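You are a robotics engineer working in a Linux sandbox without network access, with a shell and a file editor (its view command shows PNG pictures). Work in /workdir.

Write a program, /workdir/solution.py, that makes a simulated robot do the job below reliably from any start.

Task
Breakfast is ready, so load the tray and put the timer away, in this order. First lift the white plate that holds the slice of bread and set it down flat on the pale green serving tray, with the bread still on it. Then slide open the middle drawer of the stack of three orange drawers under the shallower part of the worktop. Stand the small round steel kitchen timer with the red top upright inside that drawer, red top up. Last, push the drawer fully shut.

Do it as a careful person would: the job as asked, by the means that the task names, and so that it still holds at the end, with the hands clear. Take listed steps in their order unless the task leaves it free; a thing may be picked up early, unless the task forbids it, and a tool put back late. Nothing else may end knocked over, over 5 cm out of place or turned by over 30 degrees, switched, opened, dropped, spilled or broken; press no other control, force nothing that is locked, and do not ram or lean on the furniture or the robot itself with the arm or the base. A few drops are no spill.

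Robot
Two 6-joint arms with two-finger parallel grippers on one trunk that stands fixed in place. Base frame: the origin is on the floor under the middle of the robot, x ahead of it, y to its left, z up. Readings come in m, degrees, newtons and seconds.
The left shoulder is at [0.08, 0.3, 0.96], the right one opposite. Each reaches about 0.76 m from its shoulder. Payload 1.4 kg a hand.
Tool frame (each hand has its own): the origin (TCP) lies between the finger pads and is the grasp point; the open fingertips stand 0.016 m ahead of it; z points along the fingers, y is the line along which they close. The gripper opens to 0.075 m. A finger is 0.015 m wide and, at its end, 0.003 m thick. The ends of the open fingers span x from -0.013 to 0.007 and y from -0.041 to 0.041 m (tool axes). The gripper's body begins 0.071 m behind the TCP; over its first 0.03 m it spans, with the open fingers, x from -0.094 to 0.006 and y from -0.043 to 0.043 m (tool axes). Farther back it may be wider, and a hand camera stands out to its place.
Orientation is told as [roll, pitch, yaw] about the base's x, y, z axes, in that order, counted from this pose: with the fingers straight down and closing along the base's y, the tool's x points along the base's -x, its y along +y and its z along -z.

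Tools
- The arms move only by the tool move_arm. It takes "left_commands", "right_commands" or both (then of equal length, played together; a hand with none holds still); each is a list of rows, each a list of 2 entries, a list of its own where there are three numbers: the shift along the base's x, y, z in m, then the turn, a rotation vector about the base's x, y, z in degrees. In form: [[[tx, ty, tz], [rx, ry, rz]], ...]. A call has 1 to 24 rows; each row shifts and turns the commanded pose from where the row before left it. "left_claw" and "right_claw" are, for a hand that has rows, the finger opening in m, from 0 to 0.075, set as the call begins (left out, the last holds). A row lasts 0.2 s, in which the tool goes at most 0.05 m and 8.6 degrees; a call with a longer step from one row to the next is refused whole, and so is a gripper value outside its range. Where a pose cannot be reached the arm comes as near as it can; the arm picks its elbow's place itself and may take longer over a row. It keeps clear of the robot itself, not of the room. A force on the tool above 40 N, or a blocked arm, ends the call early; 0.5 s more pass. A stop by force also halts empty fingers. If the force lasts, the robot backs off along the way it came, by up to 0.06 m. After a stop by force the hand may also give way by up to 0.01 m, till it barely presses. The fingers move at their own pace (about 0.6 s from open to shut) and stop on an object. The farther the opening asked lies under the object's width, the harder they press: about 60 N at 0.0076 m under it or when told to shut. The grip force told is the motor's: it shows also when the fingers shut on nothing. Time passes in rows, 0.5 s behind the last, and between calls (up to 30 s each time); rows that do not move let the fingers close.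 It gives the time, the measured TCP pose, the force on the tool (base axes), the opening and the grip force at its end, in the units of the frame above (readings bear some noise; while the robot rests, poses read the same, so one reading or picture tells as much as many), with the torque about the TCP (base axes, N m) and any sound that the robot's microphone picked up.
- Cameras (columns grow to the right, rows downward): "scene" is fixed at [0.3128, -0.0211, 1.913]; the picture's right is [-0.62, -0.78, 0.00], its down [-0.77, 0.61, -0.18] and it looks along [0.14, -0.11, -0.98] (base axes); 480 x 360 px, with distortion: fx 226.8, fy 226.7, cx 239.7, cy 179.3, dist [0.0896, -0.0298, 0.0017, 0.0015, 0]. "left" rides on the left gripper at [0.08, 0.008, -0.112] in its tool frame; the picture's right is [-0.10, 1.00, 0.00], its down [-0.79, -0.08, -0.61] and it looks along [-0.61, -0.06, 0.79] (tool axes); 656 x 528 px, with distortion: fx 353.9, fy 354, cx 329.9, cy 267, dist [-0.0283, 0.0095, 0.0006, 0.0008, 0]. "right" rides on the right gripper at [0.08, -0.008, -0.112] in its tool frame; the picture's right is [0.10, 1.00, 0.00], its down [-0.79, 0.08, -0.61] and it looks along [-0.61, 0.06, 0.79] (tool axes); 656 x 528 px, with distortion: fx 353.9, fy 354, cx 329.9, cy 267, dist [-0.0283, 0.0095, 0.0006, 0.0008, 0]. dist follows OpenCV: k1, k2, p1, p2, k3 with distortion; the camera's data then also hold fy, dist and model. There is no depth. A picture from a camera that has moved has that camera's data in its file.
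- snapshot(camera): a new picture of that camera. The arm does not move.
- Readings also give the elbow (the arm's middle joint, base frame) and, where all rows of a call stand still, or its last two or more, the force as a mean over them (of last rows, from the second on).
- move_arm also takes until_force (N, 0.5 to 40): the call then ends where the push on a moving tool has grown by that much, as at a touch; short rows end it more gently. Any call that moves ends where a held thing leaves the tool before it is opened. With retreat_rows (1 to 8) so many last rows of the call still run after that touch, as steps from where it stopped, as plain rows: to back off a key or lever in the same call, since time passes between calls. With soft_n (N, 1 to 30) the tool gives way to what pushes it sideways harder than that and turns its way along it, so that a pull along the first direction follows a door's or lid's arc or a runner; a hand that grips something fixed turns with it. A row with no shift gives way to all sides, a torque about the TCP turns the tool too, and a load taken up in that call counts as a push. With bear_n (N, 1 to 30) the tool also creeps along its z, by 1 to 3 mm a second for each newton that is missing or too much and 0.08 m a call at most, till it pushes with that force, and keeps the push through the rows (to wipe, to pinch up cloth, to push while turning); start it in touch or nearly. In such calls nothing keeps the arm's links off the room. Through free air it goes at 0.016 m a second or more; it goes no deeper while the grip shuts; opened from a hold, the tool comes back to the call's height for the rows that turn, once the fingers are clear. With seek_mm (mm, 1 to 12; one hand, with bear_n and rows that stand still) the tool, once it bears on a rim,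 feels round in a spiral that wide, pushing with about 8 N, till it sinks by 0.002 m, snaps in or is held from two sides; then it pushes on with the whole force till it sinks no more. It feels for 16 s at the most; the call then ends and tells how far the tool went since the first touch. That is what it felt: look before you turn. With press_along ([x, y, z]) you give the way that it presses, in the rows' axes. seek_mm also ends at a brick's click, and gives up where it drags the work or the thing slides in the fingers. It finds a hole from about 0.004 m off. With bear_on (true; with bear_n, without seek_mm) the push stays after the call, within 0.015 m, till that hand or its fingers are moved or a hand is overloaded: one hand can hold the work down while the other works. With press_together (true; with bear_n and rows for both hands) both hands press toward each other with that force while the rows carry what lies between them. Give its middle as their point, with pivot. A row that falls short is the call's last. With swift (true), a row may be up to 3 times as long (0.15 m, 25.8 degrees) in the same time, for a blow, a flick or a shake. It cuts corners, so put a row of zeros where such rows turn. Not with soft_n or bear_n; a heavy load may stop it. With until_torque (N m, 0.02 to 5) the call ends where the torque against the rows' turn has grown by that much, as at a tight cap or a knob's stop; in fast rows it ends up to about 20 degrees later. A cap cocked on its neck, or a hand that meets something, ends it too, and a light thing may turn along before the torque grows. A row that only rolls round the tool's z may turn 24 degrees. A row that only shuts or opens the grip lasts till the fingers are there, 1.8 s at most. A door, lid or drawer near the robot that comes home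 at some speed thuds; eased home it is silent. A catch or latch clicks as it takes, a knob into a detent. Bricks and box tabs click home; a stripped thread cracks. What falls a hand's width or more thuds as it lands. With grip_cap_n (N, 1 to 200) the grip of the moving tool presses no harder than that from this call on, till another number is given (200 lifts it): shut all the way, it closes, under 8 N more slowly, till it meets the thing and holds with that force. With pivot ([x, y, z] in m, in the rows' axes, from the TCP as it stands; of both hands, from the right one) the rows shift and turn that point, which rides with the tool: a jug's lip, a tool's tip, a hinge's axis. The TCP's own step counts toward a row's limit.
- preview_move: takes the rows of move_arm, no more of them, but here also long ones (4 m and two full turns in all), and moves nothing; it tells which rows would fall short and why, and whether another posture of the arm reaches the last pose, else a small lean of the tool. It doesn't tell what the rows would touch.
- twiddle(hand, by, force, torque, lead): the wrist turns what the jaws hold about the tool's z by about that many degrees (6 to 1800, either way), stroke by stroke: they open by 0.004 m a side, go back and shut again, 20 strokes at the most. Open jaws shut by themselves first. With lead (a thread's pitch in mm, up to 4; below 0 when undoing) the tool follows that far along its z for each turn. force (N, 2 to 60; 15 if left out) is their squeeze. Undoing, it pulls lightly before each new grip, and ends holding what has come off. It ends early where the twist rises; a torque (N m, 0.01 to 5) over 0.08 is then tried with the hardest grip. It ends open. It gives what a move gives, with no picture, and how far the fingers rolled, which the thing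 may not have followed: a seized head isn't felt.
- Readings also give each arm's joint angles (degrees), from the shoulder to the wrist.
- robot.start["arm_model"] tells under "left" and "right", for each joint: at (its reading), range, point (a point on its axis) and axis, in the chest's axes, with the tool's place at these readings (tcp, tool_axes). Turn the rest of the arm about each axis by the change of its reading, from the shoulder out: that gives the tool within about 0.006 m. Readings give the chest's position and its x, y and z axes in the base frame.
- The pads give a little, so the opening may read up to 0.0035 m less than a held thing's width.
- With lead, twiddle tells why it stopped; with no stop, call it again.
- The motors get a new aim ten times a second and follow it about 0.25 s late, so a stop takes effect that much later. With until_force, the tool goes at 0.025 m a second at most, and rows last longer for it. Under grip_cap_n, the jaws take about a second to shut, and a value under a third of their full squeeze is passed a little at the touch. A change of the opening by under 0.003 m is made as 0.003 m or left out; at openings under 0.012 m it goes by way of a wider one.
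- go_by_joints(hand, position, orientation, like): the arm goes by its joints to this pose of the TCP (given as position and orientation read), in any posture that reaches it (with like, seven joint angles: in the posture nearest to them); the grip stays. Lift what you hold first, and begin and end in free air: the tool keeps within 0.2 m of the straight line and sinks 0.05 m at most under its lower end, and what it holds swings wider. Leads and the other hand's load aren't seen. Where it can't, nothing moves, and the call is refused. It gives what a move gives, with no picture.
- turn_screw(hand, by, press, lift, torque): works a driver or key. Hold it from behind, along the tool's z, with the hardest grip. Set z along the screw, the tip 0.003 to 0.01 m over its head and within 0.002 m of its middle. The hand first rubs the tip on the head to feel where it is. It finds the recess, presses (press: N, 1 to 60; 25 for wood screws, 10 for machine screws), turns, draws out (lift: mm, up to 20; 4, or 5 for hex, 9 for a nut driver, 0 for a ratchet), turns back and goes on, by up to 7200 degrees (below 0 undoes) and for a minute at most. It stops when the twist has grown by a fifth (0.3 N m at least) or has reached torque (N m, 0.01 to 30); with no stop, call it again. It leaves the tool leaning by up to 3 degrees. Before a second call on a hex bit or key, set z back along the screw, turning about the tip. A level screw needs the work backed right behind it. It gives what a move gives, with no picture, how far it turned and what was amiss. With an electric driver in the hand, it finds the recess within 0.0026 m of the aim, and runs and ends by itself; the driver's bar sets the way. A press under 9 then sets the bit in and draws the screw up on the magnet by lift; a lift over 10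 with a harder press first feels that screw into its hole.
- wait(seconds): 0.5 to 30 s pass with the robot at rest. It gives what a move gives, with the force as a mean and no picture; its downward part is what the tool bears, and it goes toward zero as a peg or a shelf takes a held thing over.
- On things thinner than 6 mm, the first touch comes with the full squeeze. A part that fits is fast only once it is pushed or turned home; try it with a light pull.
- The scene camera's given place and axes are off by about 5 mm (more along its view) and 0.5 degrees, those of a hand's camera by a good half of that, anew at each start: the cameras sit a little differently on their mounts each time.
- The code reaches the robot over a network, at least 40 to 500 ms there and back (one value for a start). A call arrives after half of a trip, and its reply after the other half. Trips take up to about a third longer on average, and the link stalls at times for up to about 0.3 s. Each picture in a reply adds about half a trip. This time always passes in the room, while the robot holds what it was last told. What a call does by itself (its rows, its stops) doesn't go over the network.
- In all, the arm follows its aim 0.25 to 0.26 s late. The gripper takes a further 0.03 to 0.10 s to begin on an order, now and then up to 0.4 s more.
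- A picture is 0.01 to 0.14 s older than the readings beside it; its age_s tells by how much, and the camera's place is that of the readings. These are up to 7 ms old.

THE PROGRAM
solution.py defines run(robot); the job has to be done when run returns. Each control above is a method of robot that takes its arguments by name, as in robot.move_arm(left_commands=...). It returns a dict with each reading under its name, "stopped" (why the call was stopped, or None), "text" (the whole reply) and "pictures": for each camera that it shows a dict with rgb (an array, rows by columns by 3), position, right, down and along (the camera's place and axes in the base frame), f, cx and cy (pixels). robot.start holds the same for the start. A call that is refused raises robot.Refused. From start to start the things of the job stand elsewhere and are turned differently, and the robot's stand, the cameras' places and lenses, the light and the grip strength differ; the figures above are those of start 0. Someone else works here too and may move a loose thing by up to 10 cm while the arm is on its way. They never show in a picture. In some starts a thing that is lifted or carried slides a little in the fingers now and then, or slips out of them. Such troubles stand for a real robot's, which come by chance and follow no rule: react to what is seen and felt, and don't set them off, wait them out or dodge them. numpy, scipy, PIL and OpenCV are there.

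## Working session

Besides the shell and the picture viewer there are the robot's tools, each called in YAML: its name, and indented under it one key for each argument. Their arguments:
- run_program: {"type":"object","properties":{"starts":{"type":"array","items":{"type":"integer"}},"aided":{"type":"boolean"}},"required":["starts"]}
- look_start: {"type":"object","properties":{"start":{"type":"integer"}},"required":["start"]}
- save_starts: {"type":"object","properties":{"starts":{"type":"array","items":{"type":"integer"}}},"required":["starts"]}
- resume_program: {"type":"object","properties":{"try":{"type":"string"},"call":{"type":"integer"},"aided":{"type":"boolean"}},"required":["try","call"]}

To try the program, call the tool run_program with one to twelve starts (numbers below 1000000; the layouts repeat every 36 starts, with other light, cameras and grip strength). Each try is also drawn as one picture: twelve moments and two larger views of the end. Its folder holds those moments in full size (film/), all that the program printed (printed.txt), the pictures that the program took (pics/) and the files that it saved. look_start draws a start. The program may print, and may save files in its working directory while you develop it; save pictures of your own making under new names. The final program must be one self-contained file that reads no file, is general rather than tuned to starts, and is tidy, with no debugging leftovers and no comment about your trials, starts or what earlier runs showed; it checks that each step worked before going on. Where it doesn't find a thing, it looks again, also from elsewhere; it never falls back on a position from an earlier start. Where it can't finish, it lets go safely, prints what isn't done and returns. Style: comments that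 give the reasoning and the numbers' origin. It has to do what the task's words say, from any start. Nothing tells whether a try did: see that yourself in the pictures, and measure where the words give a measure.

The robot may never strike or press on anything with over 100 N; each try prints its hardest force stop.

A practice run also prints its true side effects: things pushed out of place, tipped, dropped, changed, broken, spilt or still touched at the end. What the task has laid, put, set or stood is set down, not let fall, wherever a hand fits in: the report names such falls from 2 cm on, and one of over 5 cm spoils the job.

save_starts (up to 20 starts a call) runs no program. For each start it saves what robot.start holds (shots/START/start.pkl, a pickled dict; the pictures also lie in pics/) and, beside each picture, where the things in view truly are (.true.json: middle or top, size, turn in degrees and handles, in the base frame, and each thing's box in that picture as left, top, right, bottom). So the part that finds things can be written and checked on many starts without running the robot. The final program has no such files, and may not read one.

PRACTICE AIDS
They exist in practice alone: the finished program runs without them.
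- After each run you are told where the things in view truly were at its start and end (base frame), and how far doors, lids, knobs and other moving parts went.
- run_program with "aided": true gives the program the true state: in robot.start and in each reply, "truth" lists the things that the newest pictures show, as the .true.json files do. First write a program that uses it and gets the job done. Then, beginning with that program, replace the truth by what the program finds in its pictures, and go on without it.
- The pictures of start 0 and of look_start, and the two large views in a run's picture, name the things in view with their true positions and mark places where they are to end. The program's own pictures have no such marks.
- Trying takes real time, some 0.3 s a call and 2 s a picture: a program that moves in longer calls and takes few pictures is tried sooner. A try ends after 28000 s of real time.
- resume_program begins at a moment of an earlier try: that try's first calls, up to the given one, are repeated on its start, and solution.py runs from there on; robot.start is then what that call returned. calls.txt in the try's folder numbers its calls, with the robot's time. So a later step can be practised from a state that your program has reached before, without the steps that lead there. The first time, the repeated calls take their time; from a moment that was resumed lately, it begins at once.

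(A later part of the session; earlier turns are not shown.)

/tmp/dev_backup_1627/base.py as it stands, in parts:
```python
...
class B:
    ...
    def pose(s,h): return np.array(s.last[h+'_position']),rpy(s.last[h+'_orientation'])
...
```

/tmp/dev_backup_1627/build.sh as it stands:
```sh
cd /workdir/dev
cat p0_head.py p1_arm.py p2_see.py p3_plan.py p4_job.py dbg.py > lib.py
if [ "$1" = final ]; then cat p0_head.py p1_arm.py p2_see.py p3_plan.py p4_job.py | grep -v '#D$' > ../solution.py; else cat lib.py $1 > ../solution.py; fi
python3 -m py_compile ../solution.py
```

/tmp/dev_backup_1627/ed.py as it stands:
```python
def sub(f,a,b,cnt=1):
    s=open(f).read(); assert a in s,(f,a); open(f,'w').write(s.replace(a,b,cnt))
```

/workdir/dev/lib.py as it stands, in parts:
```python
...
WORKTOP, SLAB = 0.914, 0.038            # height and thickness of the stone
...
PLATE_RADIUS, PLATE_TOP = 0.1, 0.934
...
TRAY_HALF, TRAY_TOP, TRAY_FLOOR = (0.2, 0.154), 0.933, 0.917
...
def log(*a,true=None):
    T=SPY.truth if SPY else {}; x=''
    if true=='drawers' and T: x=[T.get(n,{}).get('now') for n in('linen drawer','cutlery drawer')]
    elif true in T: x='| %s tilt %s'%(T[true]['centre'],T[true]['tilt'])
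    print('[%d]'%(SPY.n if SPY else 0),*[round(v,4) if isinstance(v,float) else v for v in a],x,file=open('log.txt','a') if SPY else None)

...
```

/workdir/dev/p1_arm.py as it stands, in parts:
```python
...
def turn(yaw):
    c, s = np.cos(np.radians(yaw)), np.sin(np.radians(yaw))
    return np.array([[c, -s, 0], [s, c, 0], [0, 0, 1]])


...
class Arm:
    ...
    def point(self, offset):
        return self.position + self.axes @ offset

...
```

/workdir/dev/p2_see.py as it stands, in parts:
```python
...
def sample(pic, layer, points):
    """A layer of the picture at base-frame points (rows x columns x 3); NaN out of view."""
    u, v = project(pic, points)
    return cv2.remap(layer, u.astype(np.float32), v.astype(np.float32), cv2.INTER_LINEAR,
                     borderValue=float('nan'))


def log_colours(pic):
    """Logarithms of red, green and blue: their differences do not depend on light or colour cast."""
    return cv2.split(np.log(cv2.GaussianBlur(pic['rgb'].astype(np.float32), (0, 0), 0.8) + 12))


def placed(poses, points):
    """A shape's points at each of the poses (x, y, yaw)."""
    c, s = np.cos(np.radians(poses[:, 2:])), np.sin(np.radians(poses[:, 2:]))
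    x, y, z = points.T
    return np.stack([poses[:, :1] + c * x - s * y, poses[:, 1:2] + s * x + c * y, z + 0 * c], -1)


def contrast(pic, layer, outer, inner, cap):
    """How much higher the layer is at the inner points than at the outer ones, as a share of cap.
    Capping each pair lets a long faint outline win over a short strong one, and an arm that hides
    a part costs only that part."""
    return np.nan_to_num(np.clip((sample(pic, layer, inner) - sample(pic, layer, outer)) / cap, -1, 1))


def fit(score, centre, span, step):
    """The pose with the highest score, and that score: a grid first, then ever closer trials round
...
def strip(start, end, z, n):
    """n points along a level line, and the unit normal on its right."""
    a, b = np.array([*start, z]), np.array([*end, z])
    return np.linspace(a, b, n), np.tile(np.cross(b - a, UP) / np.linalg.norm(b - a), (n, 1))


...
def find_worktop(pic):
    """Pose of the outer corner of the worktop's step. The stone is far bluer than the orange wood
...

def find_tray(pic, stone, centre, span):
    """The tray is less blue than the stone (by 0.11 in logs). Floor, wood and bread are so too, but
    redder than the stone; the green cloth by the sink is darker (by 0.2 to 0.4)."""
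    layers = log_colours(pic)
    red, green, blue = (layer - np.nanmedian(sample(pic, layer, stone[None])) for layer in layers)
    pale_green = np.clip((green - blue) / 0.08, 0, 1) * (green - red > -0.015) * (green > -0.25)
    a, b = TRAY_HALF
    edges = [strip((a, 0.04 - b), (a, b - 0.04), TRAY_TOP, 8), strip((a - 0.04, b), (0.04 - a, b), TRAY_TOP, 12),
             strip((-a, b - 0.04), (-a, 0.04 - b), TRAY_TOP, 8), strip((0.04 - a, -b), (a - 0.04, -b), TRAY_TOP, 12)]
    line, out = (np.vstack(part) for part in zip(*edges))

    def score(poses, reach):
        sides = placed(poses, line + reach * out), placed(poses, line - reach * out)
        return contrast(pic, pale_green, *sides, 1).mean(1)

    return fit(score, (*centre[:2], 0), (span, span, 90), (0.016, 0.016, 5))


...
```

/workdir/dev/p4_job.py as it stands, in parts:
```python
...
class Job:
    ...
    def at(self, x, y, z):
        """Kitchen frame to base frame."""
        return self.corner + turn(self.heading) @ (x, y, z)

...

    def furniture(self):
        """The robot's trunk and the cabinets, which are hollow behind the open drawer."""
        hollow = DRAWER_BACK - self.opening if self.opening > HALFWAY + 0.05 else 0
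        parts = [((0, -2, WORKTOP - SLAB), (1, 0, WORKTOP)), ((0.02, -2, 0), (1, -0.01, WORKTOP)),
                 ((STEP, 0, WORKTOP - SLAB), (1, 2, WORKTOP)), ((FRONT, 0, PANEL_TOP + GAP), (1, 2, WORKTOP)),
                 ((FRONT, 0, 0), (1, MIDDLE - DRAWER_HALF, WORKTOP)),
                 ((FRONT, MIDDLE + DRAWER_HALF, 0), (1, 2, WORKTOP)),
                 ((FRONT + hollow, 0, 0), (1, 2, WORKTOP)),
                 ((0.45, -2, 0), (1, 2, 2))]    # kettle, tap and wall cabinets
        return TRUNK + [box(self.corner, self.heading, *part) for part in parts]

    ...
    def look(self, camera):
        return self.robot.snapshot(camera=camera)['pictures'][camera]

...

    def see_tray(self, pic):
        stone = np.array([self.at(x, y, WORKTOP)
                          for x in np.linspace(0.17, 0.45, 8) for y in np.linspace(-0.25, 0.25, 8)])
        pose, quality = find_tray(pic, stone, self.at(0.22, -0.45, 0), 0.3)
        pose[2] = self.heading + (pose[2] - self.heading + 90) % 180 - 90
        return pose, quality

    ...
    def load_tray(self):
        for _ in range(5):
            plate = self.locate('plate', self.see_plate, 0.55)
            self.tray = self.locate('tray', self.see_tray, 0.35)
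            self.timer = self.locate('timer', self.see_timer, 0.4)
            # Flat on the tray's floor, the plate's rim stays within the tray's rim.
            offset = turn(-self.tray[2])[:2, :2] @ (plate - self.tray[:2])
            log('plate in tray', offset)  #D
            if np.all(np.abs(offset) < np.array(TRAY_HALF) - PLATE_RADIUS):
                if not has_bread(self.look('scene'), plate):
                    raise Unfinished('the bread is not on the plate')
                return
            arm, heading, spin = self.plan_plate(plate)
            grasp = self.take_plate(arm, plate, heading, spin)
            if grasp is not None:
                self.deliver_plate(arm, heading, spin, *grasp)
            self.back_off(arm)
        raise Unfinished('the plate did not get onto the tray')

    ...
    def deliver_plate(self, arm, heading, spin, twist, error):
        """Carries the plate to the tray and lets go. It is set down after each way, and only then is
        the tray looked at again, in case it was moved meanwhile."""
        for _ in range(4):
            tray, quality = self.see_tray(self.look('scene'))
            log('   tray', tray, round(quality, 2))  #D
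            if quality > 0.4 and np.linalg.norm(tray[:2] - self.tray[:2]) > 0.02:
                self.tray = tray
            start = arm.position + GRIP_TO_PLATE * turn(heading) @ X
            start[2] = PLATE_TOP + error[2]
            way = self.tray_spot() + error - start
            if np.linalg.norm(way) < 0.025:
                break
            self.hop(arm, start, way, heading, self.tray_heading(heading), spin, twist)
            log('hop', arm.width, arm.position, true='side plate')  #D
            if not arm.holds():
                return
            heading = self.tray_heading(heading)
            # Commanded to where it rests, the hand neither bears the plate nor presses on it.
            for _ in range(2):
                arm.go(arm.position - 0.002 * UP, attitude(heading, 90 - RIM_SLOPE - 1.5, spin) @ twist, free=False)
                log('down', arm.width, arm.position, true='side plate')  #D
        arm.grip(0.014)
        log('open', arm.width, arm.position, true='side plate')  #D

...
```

View /tmp/m.png

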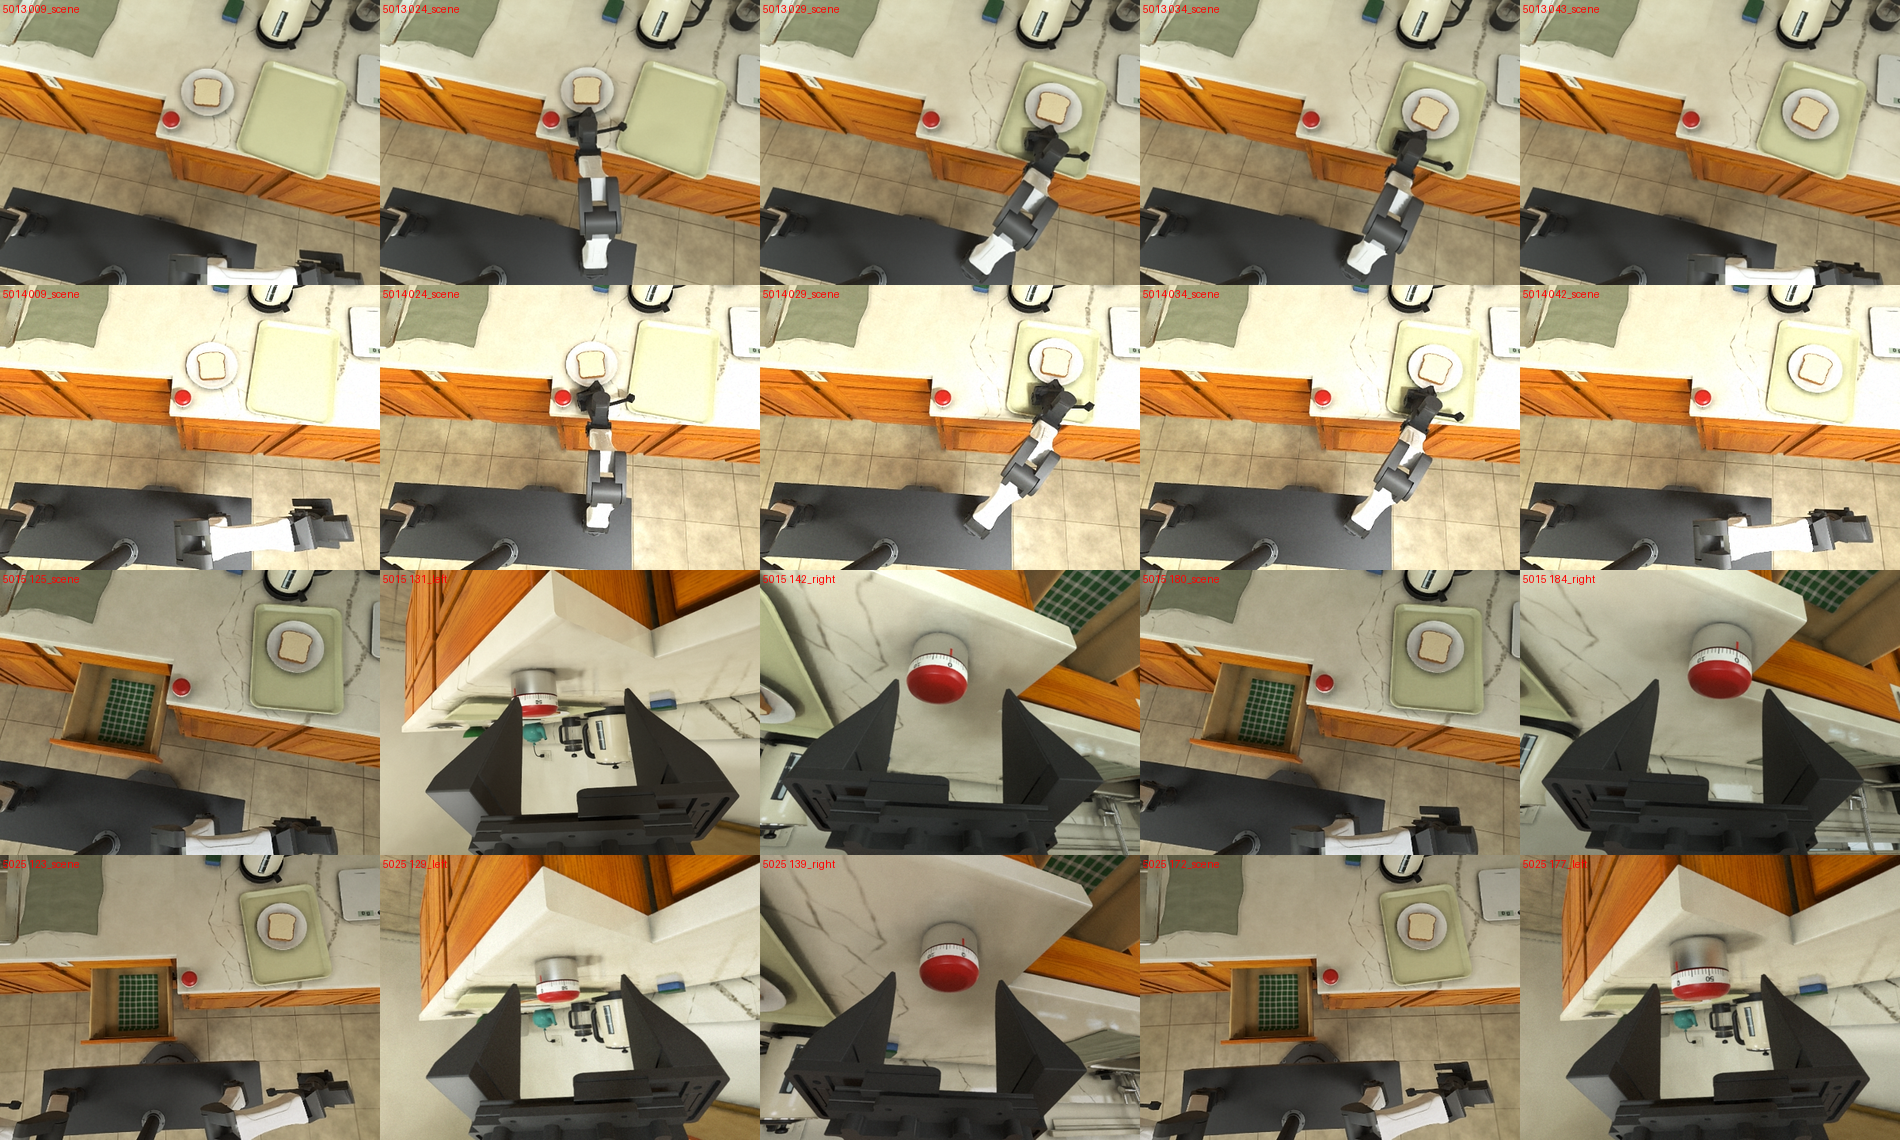

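```bash
cd /workdir/dev; cat p0_head.py p1_arm.py p2_see.py p3_plan.py p4_job.py dbg.py > lib.py; cat ../runs/056_start5013/pics/029_scene.json | head -c 700; echo; cat > t22.py <<'E'
import sys,glob,json,os,numpy as np
from PIL import Image
import lib
from lib import *
def load(f):
    d=os.path.dirname(f); j=json.load(open(d+'/000_scene.json'))
    j=dict(j.get('camera',j)); j['rgb']=np.array(Image.open(f).convert('RGB')); return j
class J(Job):
    def __init__(s): s.opening=0
if __name__=='__main__':
  for run in sys.argv[1:]:
    for d in sorted(glob.glob('/workdir/runs/%s*'%run)):
        fs=sorted(glob.glob(d+'/pics/*_scene.png'))
        j=J(); pose,_=find_worktop(load(fs[1])); j.corner,j.heading=np.append(pose[:2],0),pose[2]
        t0,q0=j.see_tray(load(fs[3]))
        out=[]
        for f in fs[7:10]:
            t,q=j.see_tray(load(f)); o=turn(-t0[2])[:2,:2]@(t[:2]-t0[:2])*1000
            out.append('%s %4.0f %4.0f %3.0f q%.2f'%(os.path.basename(f)[:3],*o,t[2]-t0[2],q))
        print(d[-4:],'q0 %.2f |'%q0,' | '.join(out),flush=True)
E
python3 t22.py 055 056
```

```text
{"position": [0.1121, -0.2153, 1.8674], "right": [0.2233, -0.9748, 0.0], "down": [-0.9141, -0.2094, -0.3474], "along": [0.3386, 0.0776, -0.9377], "f": 355.3, "cx": 239.7, "cy": 179.3, "fy": 355.1, "dist": [0.0896, -0.0298, 0.0017, 0.0015, 0], "model": "radial", "age_s": 0.046}
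5004 q0 0.55 | 025   -1   -3   1 q0.55 | 030   13    0  -0 q0.52 | 039   -1   -0  -0 q0.56
5005 q0 0.77 | 024   -0   -0   0 q0.72 | 029   13    1  -0 q0.60 | 038    1    0   0 q0.76
5006 q0 0.87 | 025    0    0  -0 q0.79 | 030    0    2   0 q0.72 | 039   -0    1   0 q0.85
5007 q0 0.58 | 024   25   -1   0 q0.80 | 029   39   -1  -1 q0.67 | 038   29   -1   0 q0.56
5008 q0 0.62 | 027   -1    2   1 q0.58 | 032   44   38 -89 q0.46 | 040   -0   -0  -0 q0.63
5010 q0 0.72 | 029    0   -0   0 q0.74 | 034    1    1   0 q0.59 | 043    0    0  -0 q0.72
5011 q0 0.51 | 025  -15   -2   1 q0.51 | 030  -13    1   0 q0.39 | 039  -15    2   0 q0.54
5016 q0 0.67 | 028    0   -1  -0 q0.70 | 033    3   -1  -1 q0.60 | 042    1   -1  -0 q0.73
5024 q0 0.75 | 023    1   -1  -1 q0.67 | 028  -28    1   0 q0.56 | 033  -29    1  -0 q0.55
5028 q0 0.63 | 023   -1   -1   1 q0.68 | 028   -1   -1  -0 q0.56 | 036   -0   -0  -1 q0.61
5035 q0 0.82 | 029   -0   -2  -0 q0.75 | 034   -3   -1  -0 q0.57 | 043    0   -1  -0 q0.78
5039 q0 0.78 | 025   -1   -0   0 q0.78 | 030   -2    1   1 q0.65 | 039   -1    0   0 q0.82
5012 q0 0.65 | 026   -0    0   0 q0.66 | 031   -1    2   2 q0.48 | 039    0    1   0 q0.62
5013 q0 0.81 | 024    1   -1   0 q0.81 | 029  -28   -0  -0 q0.72 | 034  -28    0  -0 q0.73
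5014 q0 0.74 | 024    1    1  -0 q0.72 | 029  -28   -1   0 q0.72 | 034  -28   -0  -0 q0.74
5015 q0 0.86 | 025   -1   -1  -1 q0.83 | 030    0   -1  -2 q0.74 | 039   -1   -2  -1 q0.85
5017 q0 0.81 | 027   -1   -0   1 q0.80 | 032    4    2   1 q0.63 | 040   -1    0   1 q0.83
5018 q0 0.51 | 024   -2   -2   0 q0.46 | 029   15   -0   1 q0.45 | 038    0    0  -0 q0.51
5019 q0 0.86 | 025   -0   -0   0 q0.86 | 030   -1   -1   0 q0.70 | 039   -0   -0  -0 q0.81
5020 q0 0.69 | 025   -1   -1   0 q0.71 | 030    2   -0  -1 q0.63 | 038   -0    0  -0 q0.73
5021 q0 0.70 | 024   -1   -0   0 q0.67 | 029    7    1  -1 q0.61 | 037   -1   -0   0 q0.68
5022 q0 0.76 | 023   -0   -1   0 q0.78 | 028    4    0   0 q0.62 | 035   -1   -0  -0 q0.78
5023 q0 0.70 | 025    1   -0   0 q0.76 | 030    2    0   0 q0.58 | 039   -1    0  -0 q0.74
5025 q0 0.80 | 025   -1   -1   1 q0.79 | 030   -1    0   0 q0.67 | 038    0   -0   0 q0.81
```

```bash
cd /workdir/dev; cat > t23.py <<'E'
from t22 import *
import cv2
cases=[('056_start5013','008'),('056_start5013','029'),('055_start5008','032'),('055_start5007','008'),('055_start5011','008'),('055_start5024','028')]
tiles=[];tiles2=[]
for d,n in cases:
    fs=sorted(glob.glob('/workdir/runs/%s/pics/*_scene.png'%d))
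    j=J(); pose,_=find_worktop(load(fs[1])); j.corner,j.heading=np.append(pose[:2],0),pose[2]
    pic=load('/workdir/runs/%s/pics/%s_scene.png'%(d,n)); t,q=j.see_tray(pic)
    stone=np.array([j.at(x,y,WORKTOP) for x in np.linspace(0.17,0.45,8) for y in np.linspace(-0.25,0.25,8)])
    red,green,blue=(l-np.nanmedian(sample(pic,l,stone[None])) for l in log_colours(pic))
    pg=(np.clip((green-blue)/0.08,0,1)*(green-red>-0.015)*(green>-0.25)).astype(np.float32)
    g=np.mgrid[0.3:-0.3:300j,0.3:-0.3:300j]; P=np.stack([g[0],g[1],0*g[0]+TRAY_TOP],-1)@turn(j.heading).T+np.append(t[:2],0)
    a=np.nan_to_num(sample(pic,pg,P)); a=cv2.cvtColor((a*255).astype(np.uint8),cv2.COLOR_GRAY2BGR)
    b=np.dstack([np.nan_to_num(sample(pic,pic['rgb'][...,k].astype(np.float32),P)) for k in (2,1,0)]).astype(np.uint8)
    c=np.array([[.2,.154,0],[.2,-.154,0],[-.2,-.154,0],[-.2,.154,0]])@turn(t[2]-j.heading).T
    for im in (a,b): cv2.polylines(im,[np.int32(np.c_[150-c[:,1]*500,150-c[:,0]*500])],True,(0,0,255),1)
    tiles.append(a); tiles2.append(b)
cv2.imwrite('/tmp/m.png',np.vstack([np.hstack(tiles),np.hstack(tiles2)]))
E
python3 t23.py
```

```text
(no output)
```

View /tmp/m.png

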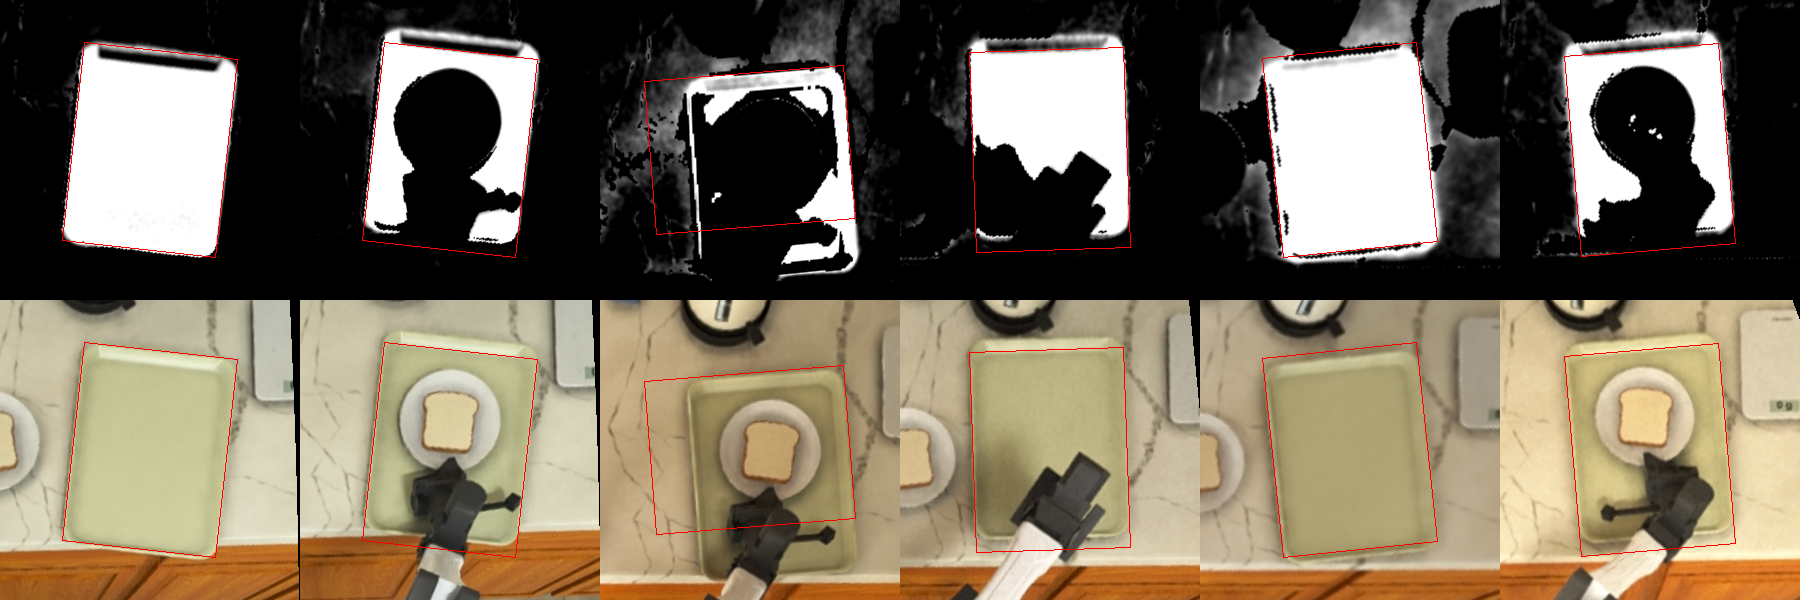

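```bash
cd /workdir/dev; ls ../shots | tr '\n' ' ' | head -c 900; echo; ls ../shots/0 ../shots/0/pics; python3 -c "
import json;t=json.load(open('../shots/0/pics/000_scene.true.json'));print(str(t)[:900])"; ls ../runs | sed 's/_start.*//' | uniq -c | tail -25 | tr '\n' ' '
```

```text
0 1 10 108 109 11 110 111 112 113 114 115 116 117 118 119 12 120 121 122 123 124 125 126 127 128 129 13 130 131 132 133 134 135 136 137 138 139 14 140 141 142 143 145 147 15 16 17 18 183 19 2 20 21 219 22 23 24 25 26 27 28 29 3 30 31 32 33 34 35 4 5 6 7 8 9 
../shots/0:
pics
start.pkl

../shots/0/pics:
000_left.json
000_left.png
000_left.true.json
000_right.json
000_right.png
000_right.true.json
000_scene.json
000_scene.png
000_scene.true.json
{'time_s': 0.0, 'things': [{'name': 'side plate', 'centre': [0.7, -0.21, 0.924], 'size': [0.2, 0.197, 0.02], 'yaw': -90.0, 'tilt': 0, 'foot_top_z': [0.914, 0.934], 'box': [197, 108, 241, 150]}, {'name': 'serving tray', 'top': [0.69, -0.5, 0.917], 'size': [0.36, 0.27], 'yaw': 6.0}, {'name': 'linen drawer', 'centre': [0.863, 0.192, 0.535], 'handles': [[0.678, 0.192, 0.692]], 'moves': 'slides', 'axis': [-1.0, 0.0, 0.0], 'now': 0.0, 'shut_open': [0.0, 0.4], 'box': [130, 168, 207, 221]}, {'name': 'kitchen timer', 'centre': [0.545, -0.11, 0.931], 'size': [0.062, 0.062, 0.034], 'yaw': -90.0, 'tilt': 0, 'foot_top_z': [0.914, 0.948], 'box': [216, 168, 230, 175]}, {'name': 'dial', 'centre': [0.545, -0.11, 0.962], 'moves': 'turns', 'axis': [0.0, 0.0, -1.0], 'pivot': [0.545, -0.11, 0.953], 'now': 0.0, 'shut_open': [0.0, 355.0], 'box': [214, 159, 229, 174]}, {'name': 'slice of bread', 'centre': [0.69
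      2 032       1 033       1 034       1 035       1 036       1 037       1 038       1 039       5 040       8 041      12 042      10 043      12 044       8 045       1 046      10 047       2 048       4 049       6 050       1 051       4 052       6 053      12 054      12 055      12 056 
```

```bash
cd /workdir/dev; cat > t24.py <<'E'
from t22 import *
import cv2,pickle,re
from multiprocessing import Pool
def truth(s):
    for k in (s%36,s%36+108):
        for t in json.load(open('/workdir/shots/%d/pics/000_scene.true.json'%k))['things']:
            if t['name']=='serving tray' and 'top' in t: return np.array([*t['top'][:2],t['yaw']])
def one(d):
    s=int(d.split('start')[1]); fs=sorted(glob.glob(d+'/pics/*_scene.png'))
    if len(fs)<11 or not os.path.exists(d+'/pics/000_scene.json'): return []
    try: pose,q=find_worktop(load(fs[1]))
    except Exception as e: return []
    if q<0.6: return []
    last=[f for f in fs if int(os.path.basename(f)[:3])<60]
    return [(f,pose,truth(s)) for f in [fs[3]]+last[6:11]]
if __name__=='__main__':
    ds=[d for r in ('041','042','043','044','047','049','052','054','055','056') for d in sorted(glob.glob('/workdir/runs/%s_*'%r))]
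    with Pool(2) as p: items=sum(p.map(one,ds),[])
    items=[i for i in items if i[2] is not None]
    pickle.dump(items,open('/tmp/tray_items.pkl','wb')); print(len(ds),len(items))
E
OMP_NUM_THREADS=1 python3 t24.py
cat > t25.py <<'E'
from t22 import *
import cv2,pickle
from multiprocessing import Pool
def finder(pic,stone,centre,span,close,dark,yaw=(0,90)):
    red,green,blue=(l-np.nanmedian(sample(pic,l,stone[None])) for l in log_colours(pic))
    pg=(np.clip((green-blue)/0.08,0,1)*(green-red>-0.015)*(green>dark)).astype(np.float32)
    if close:
        n=2*round(close/2*pic['f']/np.linalg.norm(centre-pic['position']))+1
        pg=cv2.morphologyEx(pg,cv2.MORPH_CLOSE,cv2.getStructuringElement(cv2.MORPH_ELLIPSE,(n,n)))
    a,b=TRAY_HALF
    edges=[strip((a,0.04-b),(a,b-0.04),TRAY_TOP,8),strip((a-0.04,b),(0.04-a,b),TRAY_TOP,12),strip((-a,b-0.04),(-a,0.04-b),TRAY_TOP,8),strip((0.04-a,-b),(a-0.04,-b),TRAY_TOP,12)]
    line,out=(np.vstack(p) for p in zip(*edges))
    def score(poses,reach):
        return contrast(pic,pg,placed(poses,line+reach*out),placed(poses,line-reach*out),1).mean(1)
    return fit(score,(*centre[:2],yaw[0]),(span,span,yaw[1]),(0.016,0.016,5))
V=eval(sys.argv[1])
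def one(it):
    f,pose,tr=it; j=J(); j.corner,j.heading=np.append(pose[:2],0),pose[2]; pic=load(f)
    stone=np.array([j.at(x,y,WORKTOP) for x in np.linspace(0.17,0.45,8) for y in np.linspace(-0.25,0.25,8)])
    r=[]
    for close,dark in V:
        t,q=finder(pic,stone,j.at(0.22,-0.45,WORKTOP),0.3,close,dark)
        yaw=j.heading+(tr[2]-j.heading+90)%180-90
        r.append([*(turn(-yaw)[:2,:2]@(t[:2]-tr[:2])*1000),(t[2]-tr[2]+90)%180-90,q])
    return r
if __name__=='__main__':
    items=pickle.load(open('/tmp/tray_items.pkl','rb'))
    with Pool(2) as p: R=np.array(p.map(one,items))
    for k,v in enumerate(V):
        r=R[:,k]; e=np.hypot(r[:,0],r[:,1])
        print(v,'mean',r[e<20,:2].mean(0).round(1),'sd',r[e<20,:2].std(0).round(1),'>20:',(e>20).sum(),'>28:',(e>28).sum(),'>40:',(e>40).sum(),'yaw>8:',(abs(r[:,2])>8).sum(),'q pct',np.percentile(r[:,3],[0,2,10,50]).round(2))
    pickle.dump(R,open('/tmp/tray_R.pkl','wb'))
E
time OMP_NUM_THREADS=1 timeout 560 python3 t25.py "[(0,-0.25),(0.025,-0.25),(0.035,-0.25)]"
```

```text
96 516
Still running in the background as job /tmp/bash_jobs.1000/907c91ac35d5 (pid 11299).
```

```bash
cd /workdir/dev; time OMP_NUM_THREADS=1 OPENBLAS_NUM_THREADS=1 python3 t25.py "[(0,-0.25),(0.025,-0.25),(0.035,-0.25)]"
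```

```text
Still running in the background as job /tmp/bash_jobs.1000/44287441457b (pid 11410).
```

```bash
cat /tmp/bash_jobs.1000/44287441457b/stdout /tmp/bash_jobs.1000/44287441457b/stderr; cd /workdir/dev; python3 - <<'E'
import pickle,numpy as np
R=pickle.load(open('/tmp/tray_R.pkl','rb')); it=pickle.load(open('/tmp/tray_items.pkl','rb'))
e=np.hypot(R[...,0],R[...,1])
for i in np.where((e[:,1:]>24).any(1)|(R[:,1:,3]<0.42).any(1))[0][:40]:
    print(it[i][0][14:].replace('/pics/',' ')[:17],' | '.join('%4.0f %4.0f %3.0f %.2f'%tuple(r) for r in R[i]))
E
```

```text
(0, -0.25) mean [1.9 2.1] sd [8.1 7.6] >20: 64 >28: 14 >40: 5 yaw>8: 3 q pct [0.3  0.43 0.52 0.69]
(0.025, -0.25) mean [1.5 1.5] sd [7.3 7.7] >20: 25 >28: 6 >40: 3 yaw>8: 3 q pct [0.29 0.39 0.48 0.65]
(0.035, -0.25) mean [1.5 1.5] sd [7.2 7.6] >20: 29 >28: 6 >40: 3 yaw>8: 3 q pct [0.29 0.37 0.47 0.64]

real	15m54.623s
user	21m50.234s
sys	9m12.985s
041_start1028 008   -8   26  -1 0.87 |   -9   26  -1 0.80 |   -8   26  -1 0.78
041_start1028 017   -9   26  -1 0.84 |   -9   26  -1 0.84 |   -9   25  -1 0.82
041_start1028 023   -9   26  -1 0.85 |   -8   26  -1 0.85 |   -9   26  -1 0.83
041_start1028 028  -12   27  -1 0.67 |  -10   26  -0 0.62 |  -11   26  -0 0.57
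041_start1028 035  -10   26  -1 0.86 |  -10   24  -1 0.76 |  -10   25  -1 0.75
041_start1028 036   -9   28  -2 0.85 |   -9   27  -1 0.79 |   -9   27  -1 0.76
042_start2032 030   10   -5  -2 0.36 |   10   -8  -2 0.37 |    9   -8  -2 0.36
042_start2034 018   26   -8   0 0.71 |   23   -7   0 0.56 |   24   -7   0 0.55
042_start2034 029   23   -2  -1 0.46 |   23   -2  -1 0.42 |   22   -3  -2 0.42
043_start2024 030   13  -19  -3 0.52 |   11   -9  -1 0.43 |   11   -9  -1 0.42
043_start2035 033   25   -8  -1 0.41 |   26   -8  -1 0.37 |   26   -8  -1 0.37
044_start3027 028   46   53  88 0.30 |   45   53  88 0.32 |   45   54  88 0.31
044_start3059 028  -10   11   1 0.41 |  -12   10   1 0.42 |  -11    9   1 0.39
049_start3049 029    7   12   0 0.45 |    3   11  -1 0.43 |    3    8  -1 0.42
052_start3027 028   46   53  88 0.30 |   46   53  88 0.32 |   45   53  88 0.32
054_start4048 008  -16    2  -1 0.51 |    5    1  -1 0.40 |    4    1  -1 0.37
054_start4048 018  -13    2  -0 0.46 |    0    0  -0 0.38 |    3   -0  -0 0.36
054_start4048 029  -15    3  -0 0.44 |    7    1  -1 0.34 |   10    1  -1 0.34
055_start5004 030   32    4  -1 0.52 |   34    3  -1 0.38 |   34    3  -1 0.37
055_start5008 032   56   25  89 0.46 |   55   24  90 0.36 |   56   25  89 0.33
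055_start5008 040   11  -12  -1 0.63 |    1  -14   0 0.43 |    1  -15  -0 0.41
055_start5011 008   18    2  -1 0.51 |    4   -1  -1 0.40 |    5   -1  -1 0.39
055_start5011 030    5    3  -0 0.39 |    3    4  -1 0.29 |    8    5  -2 0.29
055_start5011 040   18    4  -1 0.53 |    4    1  -0 0.44 |    5    1  -0 0.42
055_start5028 028   17    3  -2 0.56 |   16    3  -4 0.37 |   12   10  -2 0.36
056_start5014 029   -9  -10  -1 0.72 |  -10  -10  -1 0.68 |   23  -10  -2 0.65
056_start5014 034   -9  -10  -1 0.74 |  -10  -10  -1 0.71 |   23  -11  -2 0.67
056_start5018 018  -16   -1   0 0.44 |  -17   -1   0 0.41 |  -17   -1   0 0.36
056_start5018 024  -13    1  -1 0.46 |  -13    1  -1 0.42 |  -13    1  -1 0.39
056_start5018 029    4    3  -1 0.45 |    2    2  -2 0.33 |    3    1  -2 0.30
056_start5018 038  -10    3  -2 0.51 |  -11    2  -3 0.40 |  -11    3  -2 0.39
056_start5018 039   -6    3  -2 0.52 |  -11    2  -3 0.40 |  -11    2  -3 0.39
```

```bash
cd /workdir/dev; PYTHONPATH=. python3 - <<'E'
from ed import sub
sub('p2_see.py','def find_tray(pic, stone, centre, span):','def find_tray(pic, stone, guess, span):')
sub('p2_see.py','''    return fit(score, (*centre[:2], 0), (span, span, 90), (0.016, 0.016, 5))''','''    return fit(score, guess, span, (0.016, 0.016, 5))''')
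sub('p4_job.py','''    def see_tray(self, pic):
''','''    def see_tray(self, pic, near=None):
        """Anywhere on the deeper worktop, or near a pose: half hidden, its outline also fits crosswise."""
''')
sub('p4_job.py','''        pose, quality = find_tray(pic, stone, self.at(0.22, -0.45, 0), 0.3)
''','''        anywhere = (*self.at(0.22, -0.45, 0)[:2], 0), (0.3, 0.3, 90)
        pose, quality = find_tray(pic, stone, *(anywhere if near is None else (near, (0.12, 0.12, 40))))
''')
sub('p4_job.py','''    def furniture(self):
''','''    def off_centre(self, point):
        """How far a point is from the tray's middle, lengthwise and crosswise."""
        return np.abs(turn(-self.tray[2])[:2, :2] @ (point[:2] - self.tray[:2]))

    def furniture(self):
''')
sub('p4_job.py','''            offset = turn(-self.tray[2])[:2, :2] @ (plate - self.tray[:2])
            log('plate in tray', offset)  #D
            if np.all(np.abs(offset) < np.array(TRAY_HALF) - PLATE_RADIUS):
''','''            log('plate in tray', self.off_centre(plate))  #D
            if np.all(self.off_centre(plate) < np.array(TRAY_HALF) - PLATE_RADIUS):
''')
sub('p4_job.py','''            tray, quality = self.see_tray(self.look('scene'))
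            log('   tray', tray, round(quality, 2))  #D
            if quality > 0.4 and np.linalg.norm(tray[:2] - self.tray[:2]) > 0.02:
''','''            tray, quality = self.see_tray(self.look('scene'), near=self.tray)
            log('   tray', tray, round(quality, 2))  #D
            # With the near edge hidden, the shine on the far wall can shift the fit by that wall's
            # width, 3 cm. Lengthwise the plate has that much to spare.
            if quality > 0.35 and np.any(self.off_centre(tray) > (0.035, 0.02)):
''')
E
bash build.sh final; python3 unused.py; cat > t26.py <<'E'
from t22 import *
import pickle,itertools
from multiprocessing import Pool
def one(group):
    f,pose,tr=group[0]; j=J(); j.corner,j.heading=np.append(pose[:2],0),pose[2]
    j.tray,q0=j.see_tray(load(f)); rng=np.random.default_rng(abs(hash(f))%1000); out=[]
    for f,_,_ in group[1:4]:
        pic=load(f); t,q=j.see_tray(pic,near=j.tray)
        a=rng.uniform(0,6.28); sh=j.tray+(*(rng.uniform(0.05,0.1)*np.array([np.cos(a),np.sin(a)])),rng.uniform(-15,15))
        t2,q2=j.see_tray(pic,near=sh)
        out.append((f[14:].replace('/pics/',' ')[:17],*(j.off_centre(t)*1000),t[2]-j.tray[2],q,*(j.off_centre(t2)*1000),q2))
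    return out
if __name__=='__main__':
    items=pickle.load(open('/tmp/tray_items.pkl','rb'))
    groups=[list(g) for _,g in itertools.groupby(items,key=lambda i:os.path.dirname(i[0]))]
    with Pool(2) as p: R=sum(p.map(one,groups),[])
    print(len(R),'low q',sum(r[4]<=0.35 for r in R))
    for r in R:
        if r[1]>30 or r[2]>15 or abs(r[3])>6 or r[5]>35 or r[6]>20 or r[4]<=0.35: print('%s %3.0f %3.0f %3.0f q%.2f | shifted guess %3.0f %3.0f q%.2f'%r)
E
time OMP_NUM_THREADS=1 OPENBLAS_NUM_THREADS=1 python3 t26.py
```

```text
unused method __init__
unused method __init__
unused def run
258 low q 2
042_start2027 029  50   1  -0 q0.43 | shifted guess  50   1 q0.43
043_start2027 029  51   1  -0 q0.43 | shifted guess  52   1 q0.43
043_start2047 018  31   0   0 q0.61 | shifted guess  31   0 q0.61
044_start3027 028   4   2   1 q0.32 | shifted guess   4   2 q0.32
044_start3059 017  31   1  -2 q0.66 | shifted guess  31   1 q0.66
044_start3059 023  32   1  -1 q0.65 | shifted guess  32   1 q0.65
052_start3027 028   0   1  -0 q0.34 | shifted guess   0   1 q0.34
055_start5007 029  39   1  -1 q0.67 | shifted guess  39   1 q0.67
real	1m27.172s
user	2m11.454s
sys	0m36.508s
```

```bash
cd /workdir/dev; python3 - <<'E'
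import pickle,numpy as np
R=pickle.load(open('/tmp/tray_R.pkl','rb')); it=pickle.load(open('/tmp/tray_items.pkl','rb'))
for i,x in enumerate(it):
    if any(k in x[0] for k in ('042_start2027','043_start2047','044_start3059','055_start5007')):
        print(x[0][14:].replace('/pics/',' ')[:17],' | '.join('%4.0f %4.0f %3.0f %.2f'%tuple(r) for r in R[i]))
E
sed -i "s/^cases=.*/cases=[('042_start2027','008'),('042_start2027','029'),('043_start2047','008'),('044_start3059','008'),('054_start4048','008'),('056_start5018','008')]/" t23.py; python3 t23.py
```

```text
042_start2027 008  -10   -3  -3 0.50 |    7   -3  -2 0.57 |    8   -4  -3 0.58
042_start2027 018  -10   -3  -3 0.49 |    7   -3  -2 0.58 |    8   -4  -2 0.59
042_start2027 024   11   -2  -3 0.51 |    8   -2  -3 0.59 |    8   -3  -3 0.60
042_start2027 029   40   -6  -3 0.43 |    8   -4  -3 0.46 |   11   -5  -3 0.48
042_start2027 034    7   -2  -5 0.43 |   11   -5  -3 0.46 |   11   -5  -3 0.46
042_start2027 039   13   -5  -3 0.42 |   11   -4  -3 0.46 |   11   -4  -3 0.46
043_start2047 008  -24   -2  -2 0.61 |   -4   -2  -2 0.59 |   -4   -2  -2 0.60
043_start2047 018    8   -3  -1 0.61 |   -4   -3  -1 0.62 |   -4   -3  -1 0.63
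043_start2047 027   -6   -3  -1 0.66 |   -4   -3  -2 0.64 |   -4   -2  -2 0.63
043_start2047 032  -24   -3  -1 0.58 |   -3   -2  -3 0.55 |   -4   -3  -1 0.58
043_start2047 041    7   -3  -1 0.64 |   -5   -1  -2 0.61 |   -5   -2  -2 0.60
043_start2047 042    7   -3  -1 0.65 |   -4   -1  -2 0.65 |   -4   -1  -2 0.64
044_start3059 008  -26   10   0 0.57 |  -11   10  -0 0.50 |  -11   10  -1 0.49
044_start3059 017    5   11  -2 0.66 |  -10   10   0 0.60 |  -10   10   0 0.55
044_start3059 023    6   11  -1 0.65 |  -12   10   1 0.59 |  -11    9   0 0.57
044_start3059 028  -10   11   1 0.41 |  -12   10   1 0.42 |  -11    9   1 0.39
044_start3059 036  -21   11  -0 0.57 |  -10   10  -0 0.58 |  -10   10  -0 0.52
044_start3059 037  -22   11  -0 0.58 |  -10   10  -0 0.56 |  -10   10  -0 0.52
055_start5007 008  -27    1  -1 0.58 |   -1   -0   0 0.56 |   -1   -0   0 0.56
055_start5007 018   -3   -1  -1 0.77 |   -2   -0  -1 0.72 |   -2   -0  -1 0.71
055_start5007 024   -3   -0  -0 0.80 |   -3   -1  -1 0.71 |   -3   -1  -1 0.70
055_start5007 029   11   -0  -1 0.67 |   -1   -1  -1 0.64 |   -2    1  -0 0.62
055_start5007 038    2    0  -0 0.56 |   -2    1  -0 0.51 |   -3    0  -1 0.51
055_start5007 039  -27    1  -1 0.55 |   -3   -1   1 0.49 |   -4   -0  -1 0.52
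```

View /tmp/m.png

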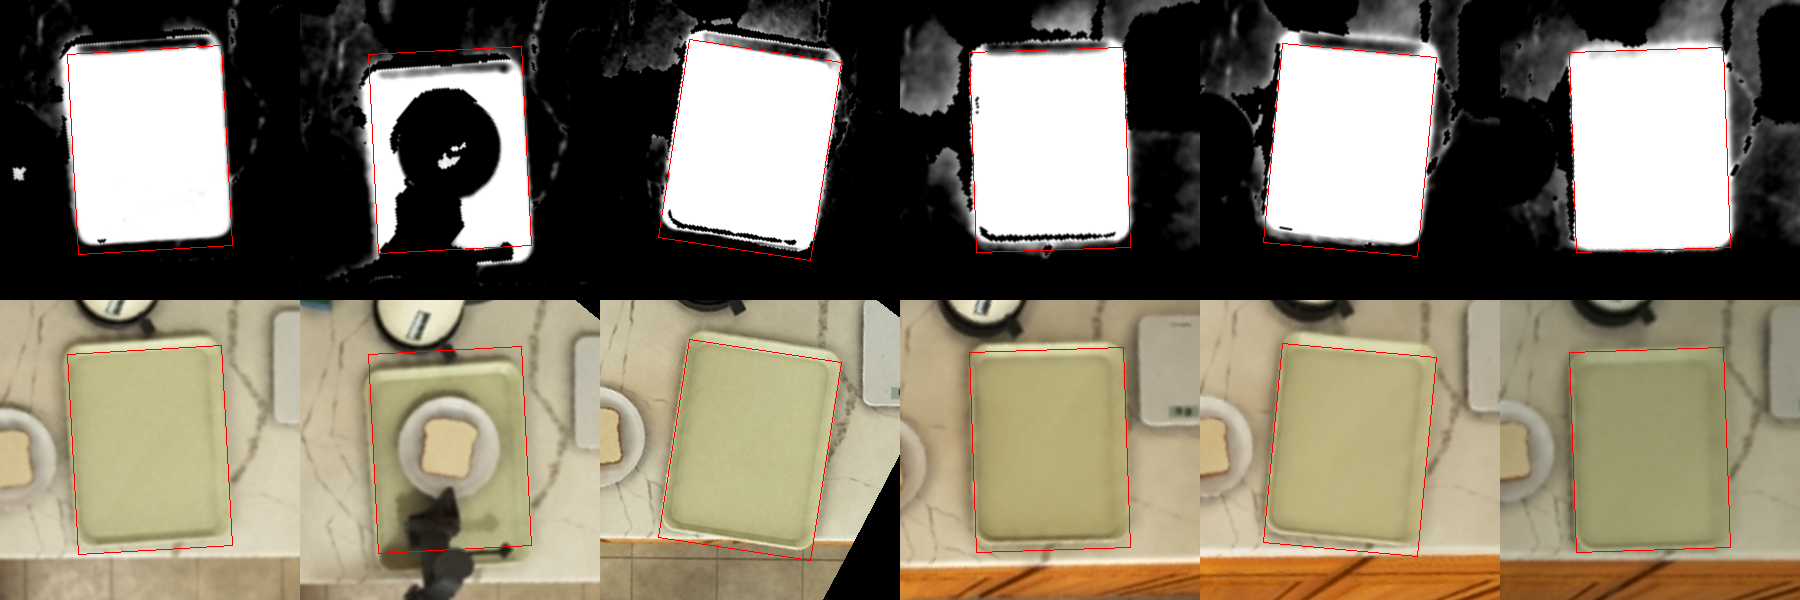

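```bash
cd /workdir/dev; cat > t27.py <<'E'
from t22 import *
import cv2,pickle
from multiprocessing import Pool
a,b=TRAY_HALF
edges=[strip((a,0.04-b),(a,b-0.04),TRAY_TOP,8),strip((a-0.04,b),(0.04-a,b),TRAY_TOP,12),strip((-a,b-0.04),(-a,0.04-b),TRAY_TOP,8),strip((0.04-a,-b),(a-0.04,-b),TRAY_TOP,12)]
line,out=(np.vstack(p) for p in zip(*edges))
def finder(pic,L,guess,span,close,lo,hi,gr):
    red,green,blue=L
    pg=(np.clip((green-blue-lo)/(hi-lo),0,1)*(green-red>gr)*(green>-0.25)).astype(np.float32)
    if close:
        n=2*round(close/2*pic['f']/np.linalg.norm(np.append(guess[:2],WORKTOP)-pic['position']))+1
        pg=cv2.morphologyEx(pg,cv2.MORPH_CLOSE,np.ones((n,n),np.uint8))
    def score(poses,reach):
        return contrast(pic,pg,placed(poses,line+reach*out),placed(poses,line-reach*out),1).mean(1)
    return fit(score,guess,span,(0.016,0.016,5))
V=eval(sys.argv[1])
def one(it):
    f,pose,tr=it; j=J(); j.corner,j.heading=np.append(pose[:2],0),pose[2]; pic=load(f)
    stone=np.array([j.at(x,y,WORKTOP) for x in np.linspace(0.17,0.45,8) for y in np.linspace(-0.25,0.25,8)])
    L=[l-np.nanmedian(sample(pic,l,stone[None])) for l in log_colours(pic)]
    r=[]
    for v in V:
        t,q=finder(pic,L,tr+(0.005,-0.007,2),(0.064,0.048,10),*v)
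        yaw=j.heading+(tr[2]-j.heading+90)%180-90
        r.append([*(turn(-yaw)[:2,:2]@(t[:2]-tr[:2])*1000),(t[2]-tr[2]+90)%180-90,q])
    return r
if __name__=='__main__':
    items=pickle.load(open('/tmp/tray_items.pkl','rb'))
    with Pool(2) as p: R=np.array(p.map(one,items))
    g=np.unique([os.path.dirname(i[0]) for i in items],return_inverse=True)[1]
    first=np.r_[True,g[1:]!=g[:-1]]
    for k,v in enumerate(V):
        r=R[:,k]; e=np.hypot(r[:,0],r[:,1]); d=np.abs(r[:,:2]-r[first][np.cumsum(first)-1,:2])
        print(v,'>20:',(e>20).sum(),'>28:',(e>28).sum(),'jump x>15/>20/max',(d[:,0]>15).sum(),(d[:,0]>20).sum(),d[:,0].max().round(),'y max',d[:,1].max().round(),'q',np.percentile(r[:,3],[0,2,10,50]).round(2),'first min',r[first,3].min().round(2))
    pickle.dump(R,open('/tmp/tray_R2.pkl','wb'))
E
time OMP_NUM_THREADS=1 OPENBLAS_NUM_THREADS=1 python3 t27.py "[(0,0,.08,-.015),(.025,0,.08,-.015),(.025,.02,.08,-.015),(.025,.04,.08,-.015),(.025,.04,.06,-.015),(.025,.04,.08,-.025),(.025,.05,.09,-.015),(.035,.04,.08,-.015)]"
```

```text
(0, 0, 0.08, -0.015) >20: 63 >28: 9 jump x>15/>20/max 40 19 51.0 y max 13.0 q [0.32 0.43 0.52 0.69] first min 0.44
(0.025, 0, 0.08, -0.015) >20: 27 >28: 3 jump x>15/>20/max 3 1 29.0 y max 5.0 q [0.28 0.37 0.47 0.65] first min 0.38
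(0.025, 0.02, 0.08, -0.015) >20: 24 >28: 4 jump x>15/>20/max 3 2 29.0 y max 8.0 q [0.33 0.45 0.54 0.76] first min 0.46
(0.025, 0.04, 0.08, -0.015) >20: 23 >28: 5 jump x>15/>20/max 3 3 29.0 y max 4.0 q [0.31 0.49 0.65 0.84] first min 0.48
(0.025, 0.04, 0.06, -0.015) >20: 27 >28: 6 jump x>15/>20/max 4 2 28.0 y max 8.0 q [0.37 0.49 0.6  0.83] first min 0.49
(0.025, 0.04, 0.08, -0.025) >20: 23 >28: 5 jump x>15/>20/max 3 3 29.0 y max 4.0 q [0.31 0.48 0.63 0.83] first min 0.48
(0.025, 0.05, 0.09, -0.015) >20: 25 >28: 5 jump x>15/>20/max 15 15 30.0 y max 3.0 q [0.25 0.46 0.65 0.83] first min 0.41
(0.035, 0.04, 0.08, -0.015) >20: 23 >28: 5 jump x>15/>20/max 3 3 29.0 y max 3.0 q [0.31 0.5  0.65 0.84] first min 0.48
real	3m20.555s
user	5m0.598s
sys	1m27.397s
```

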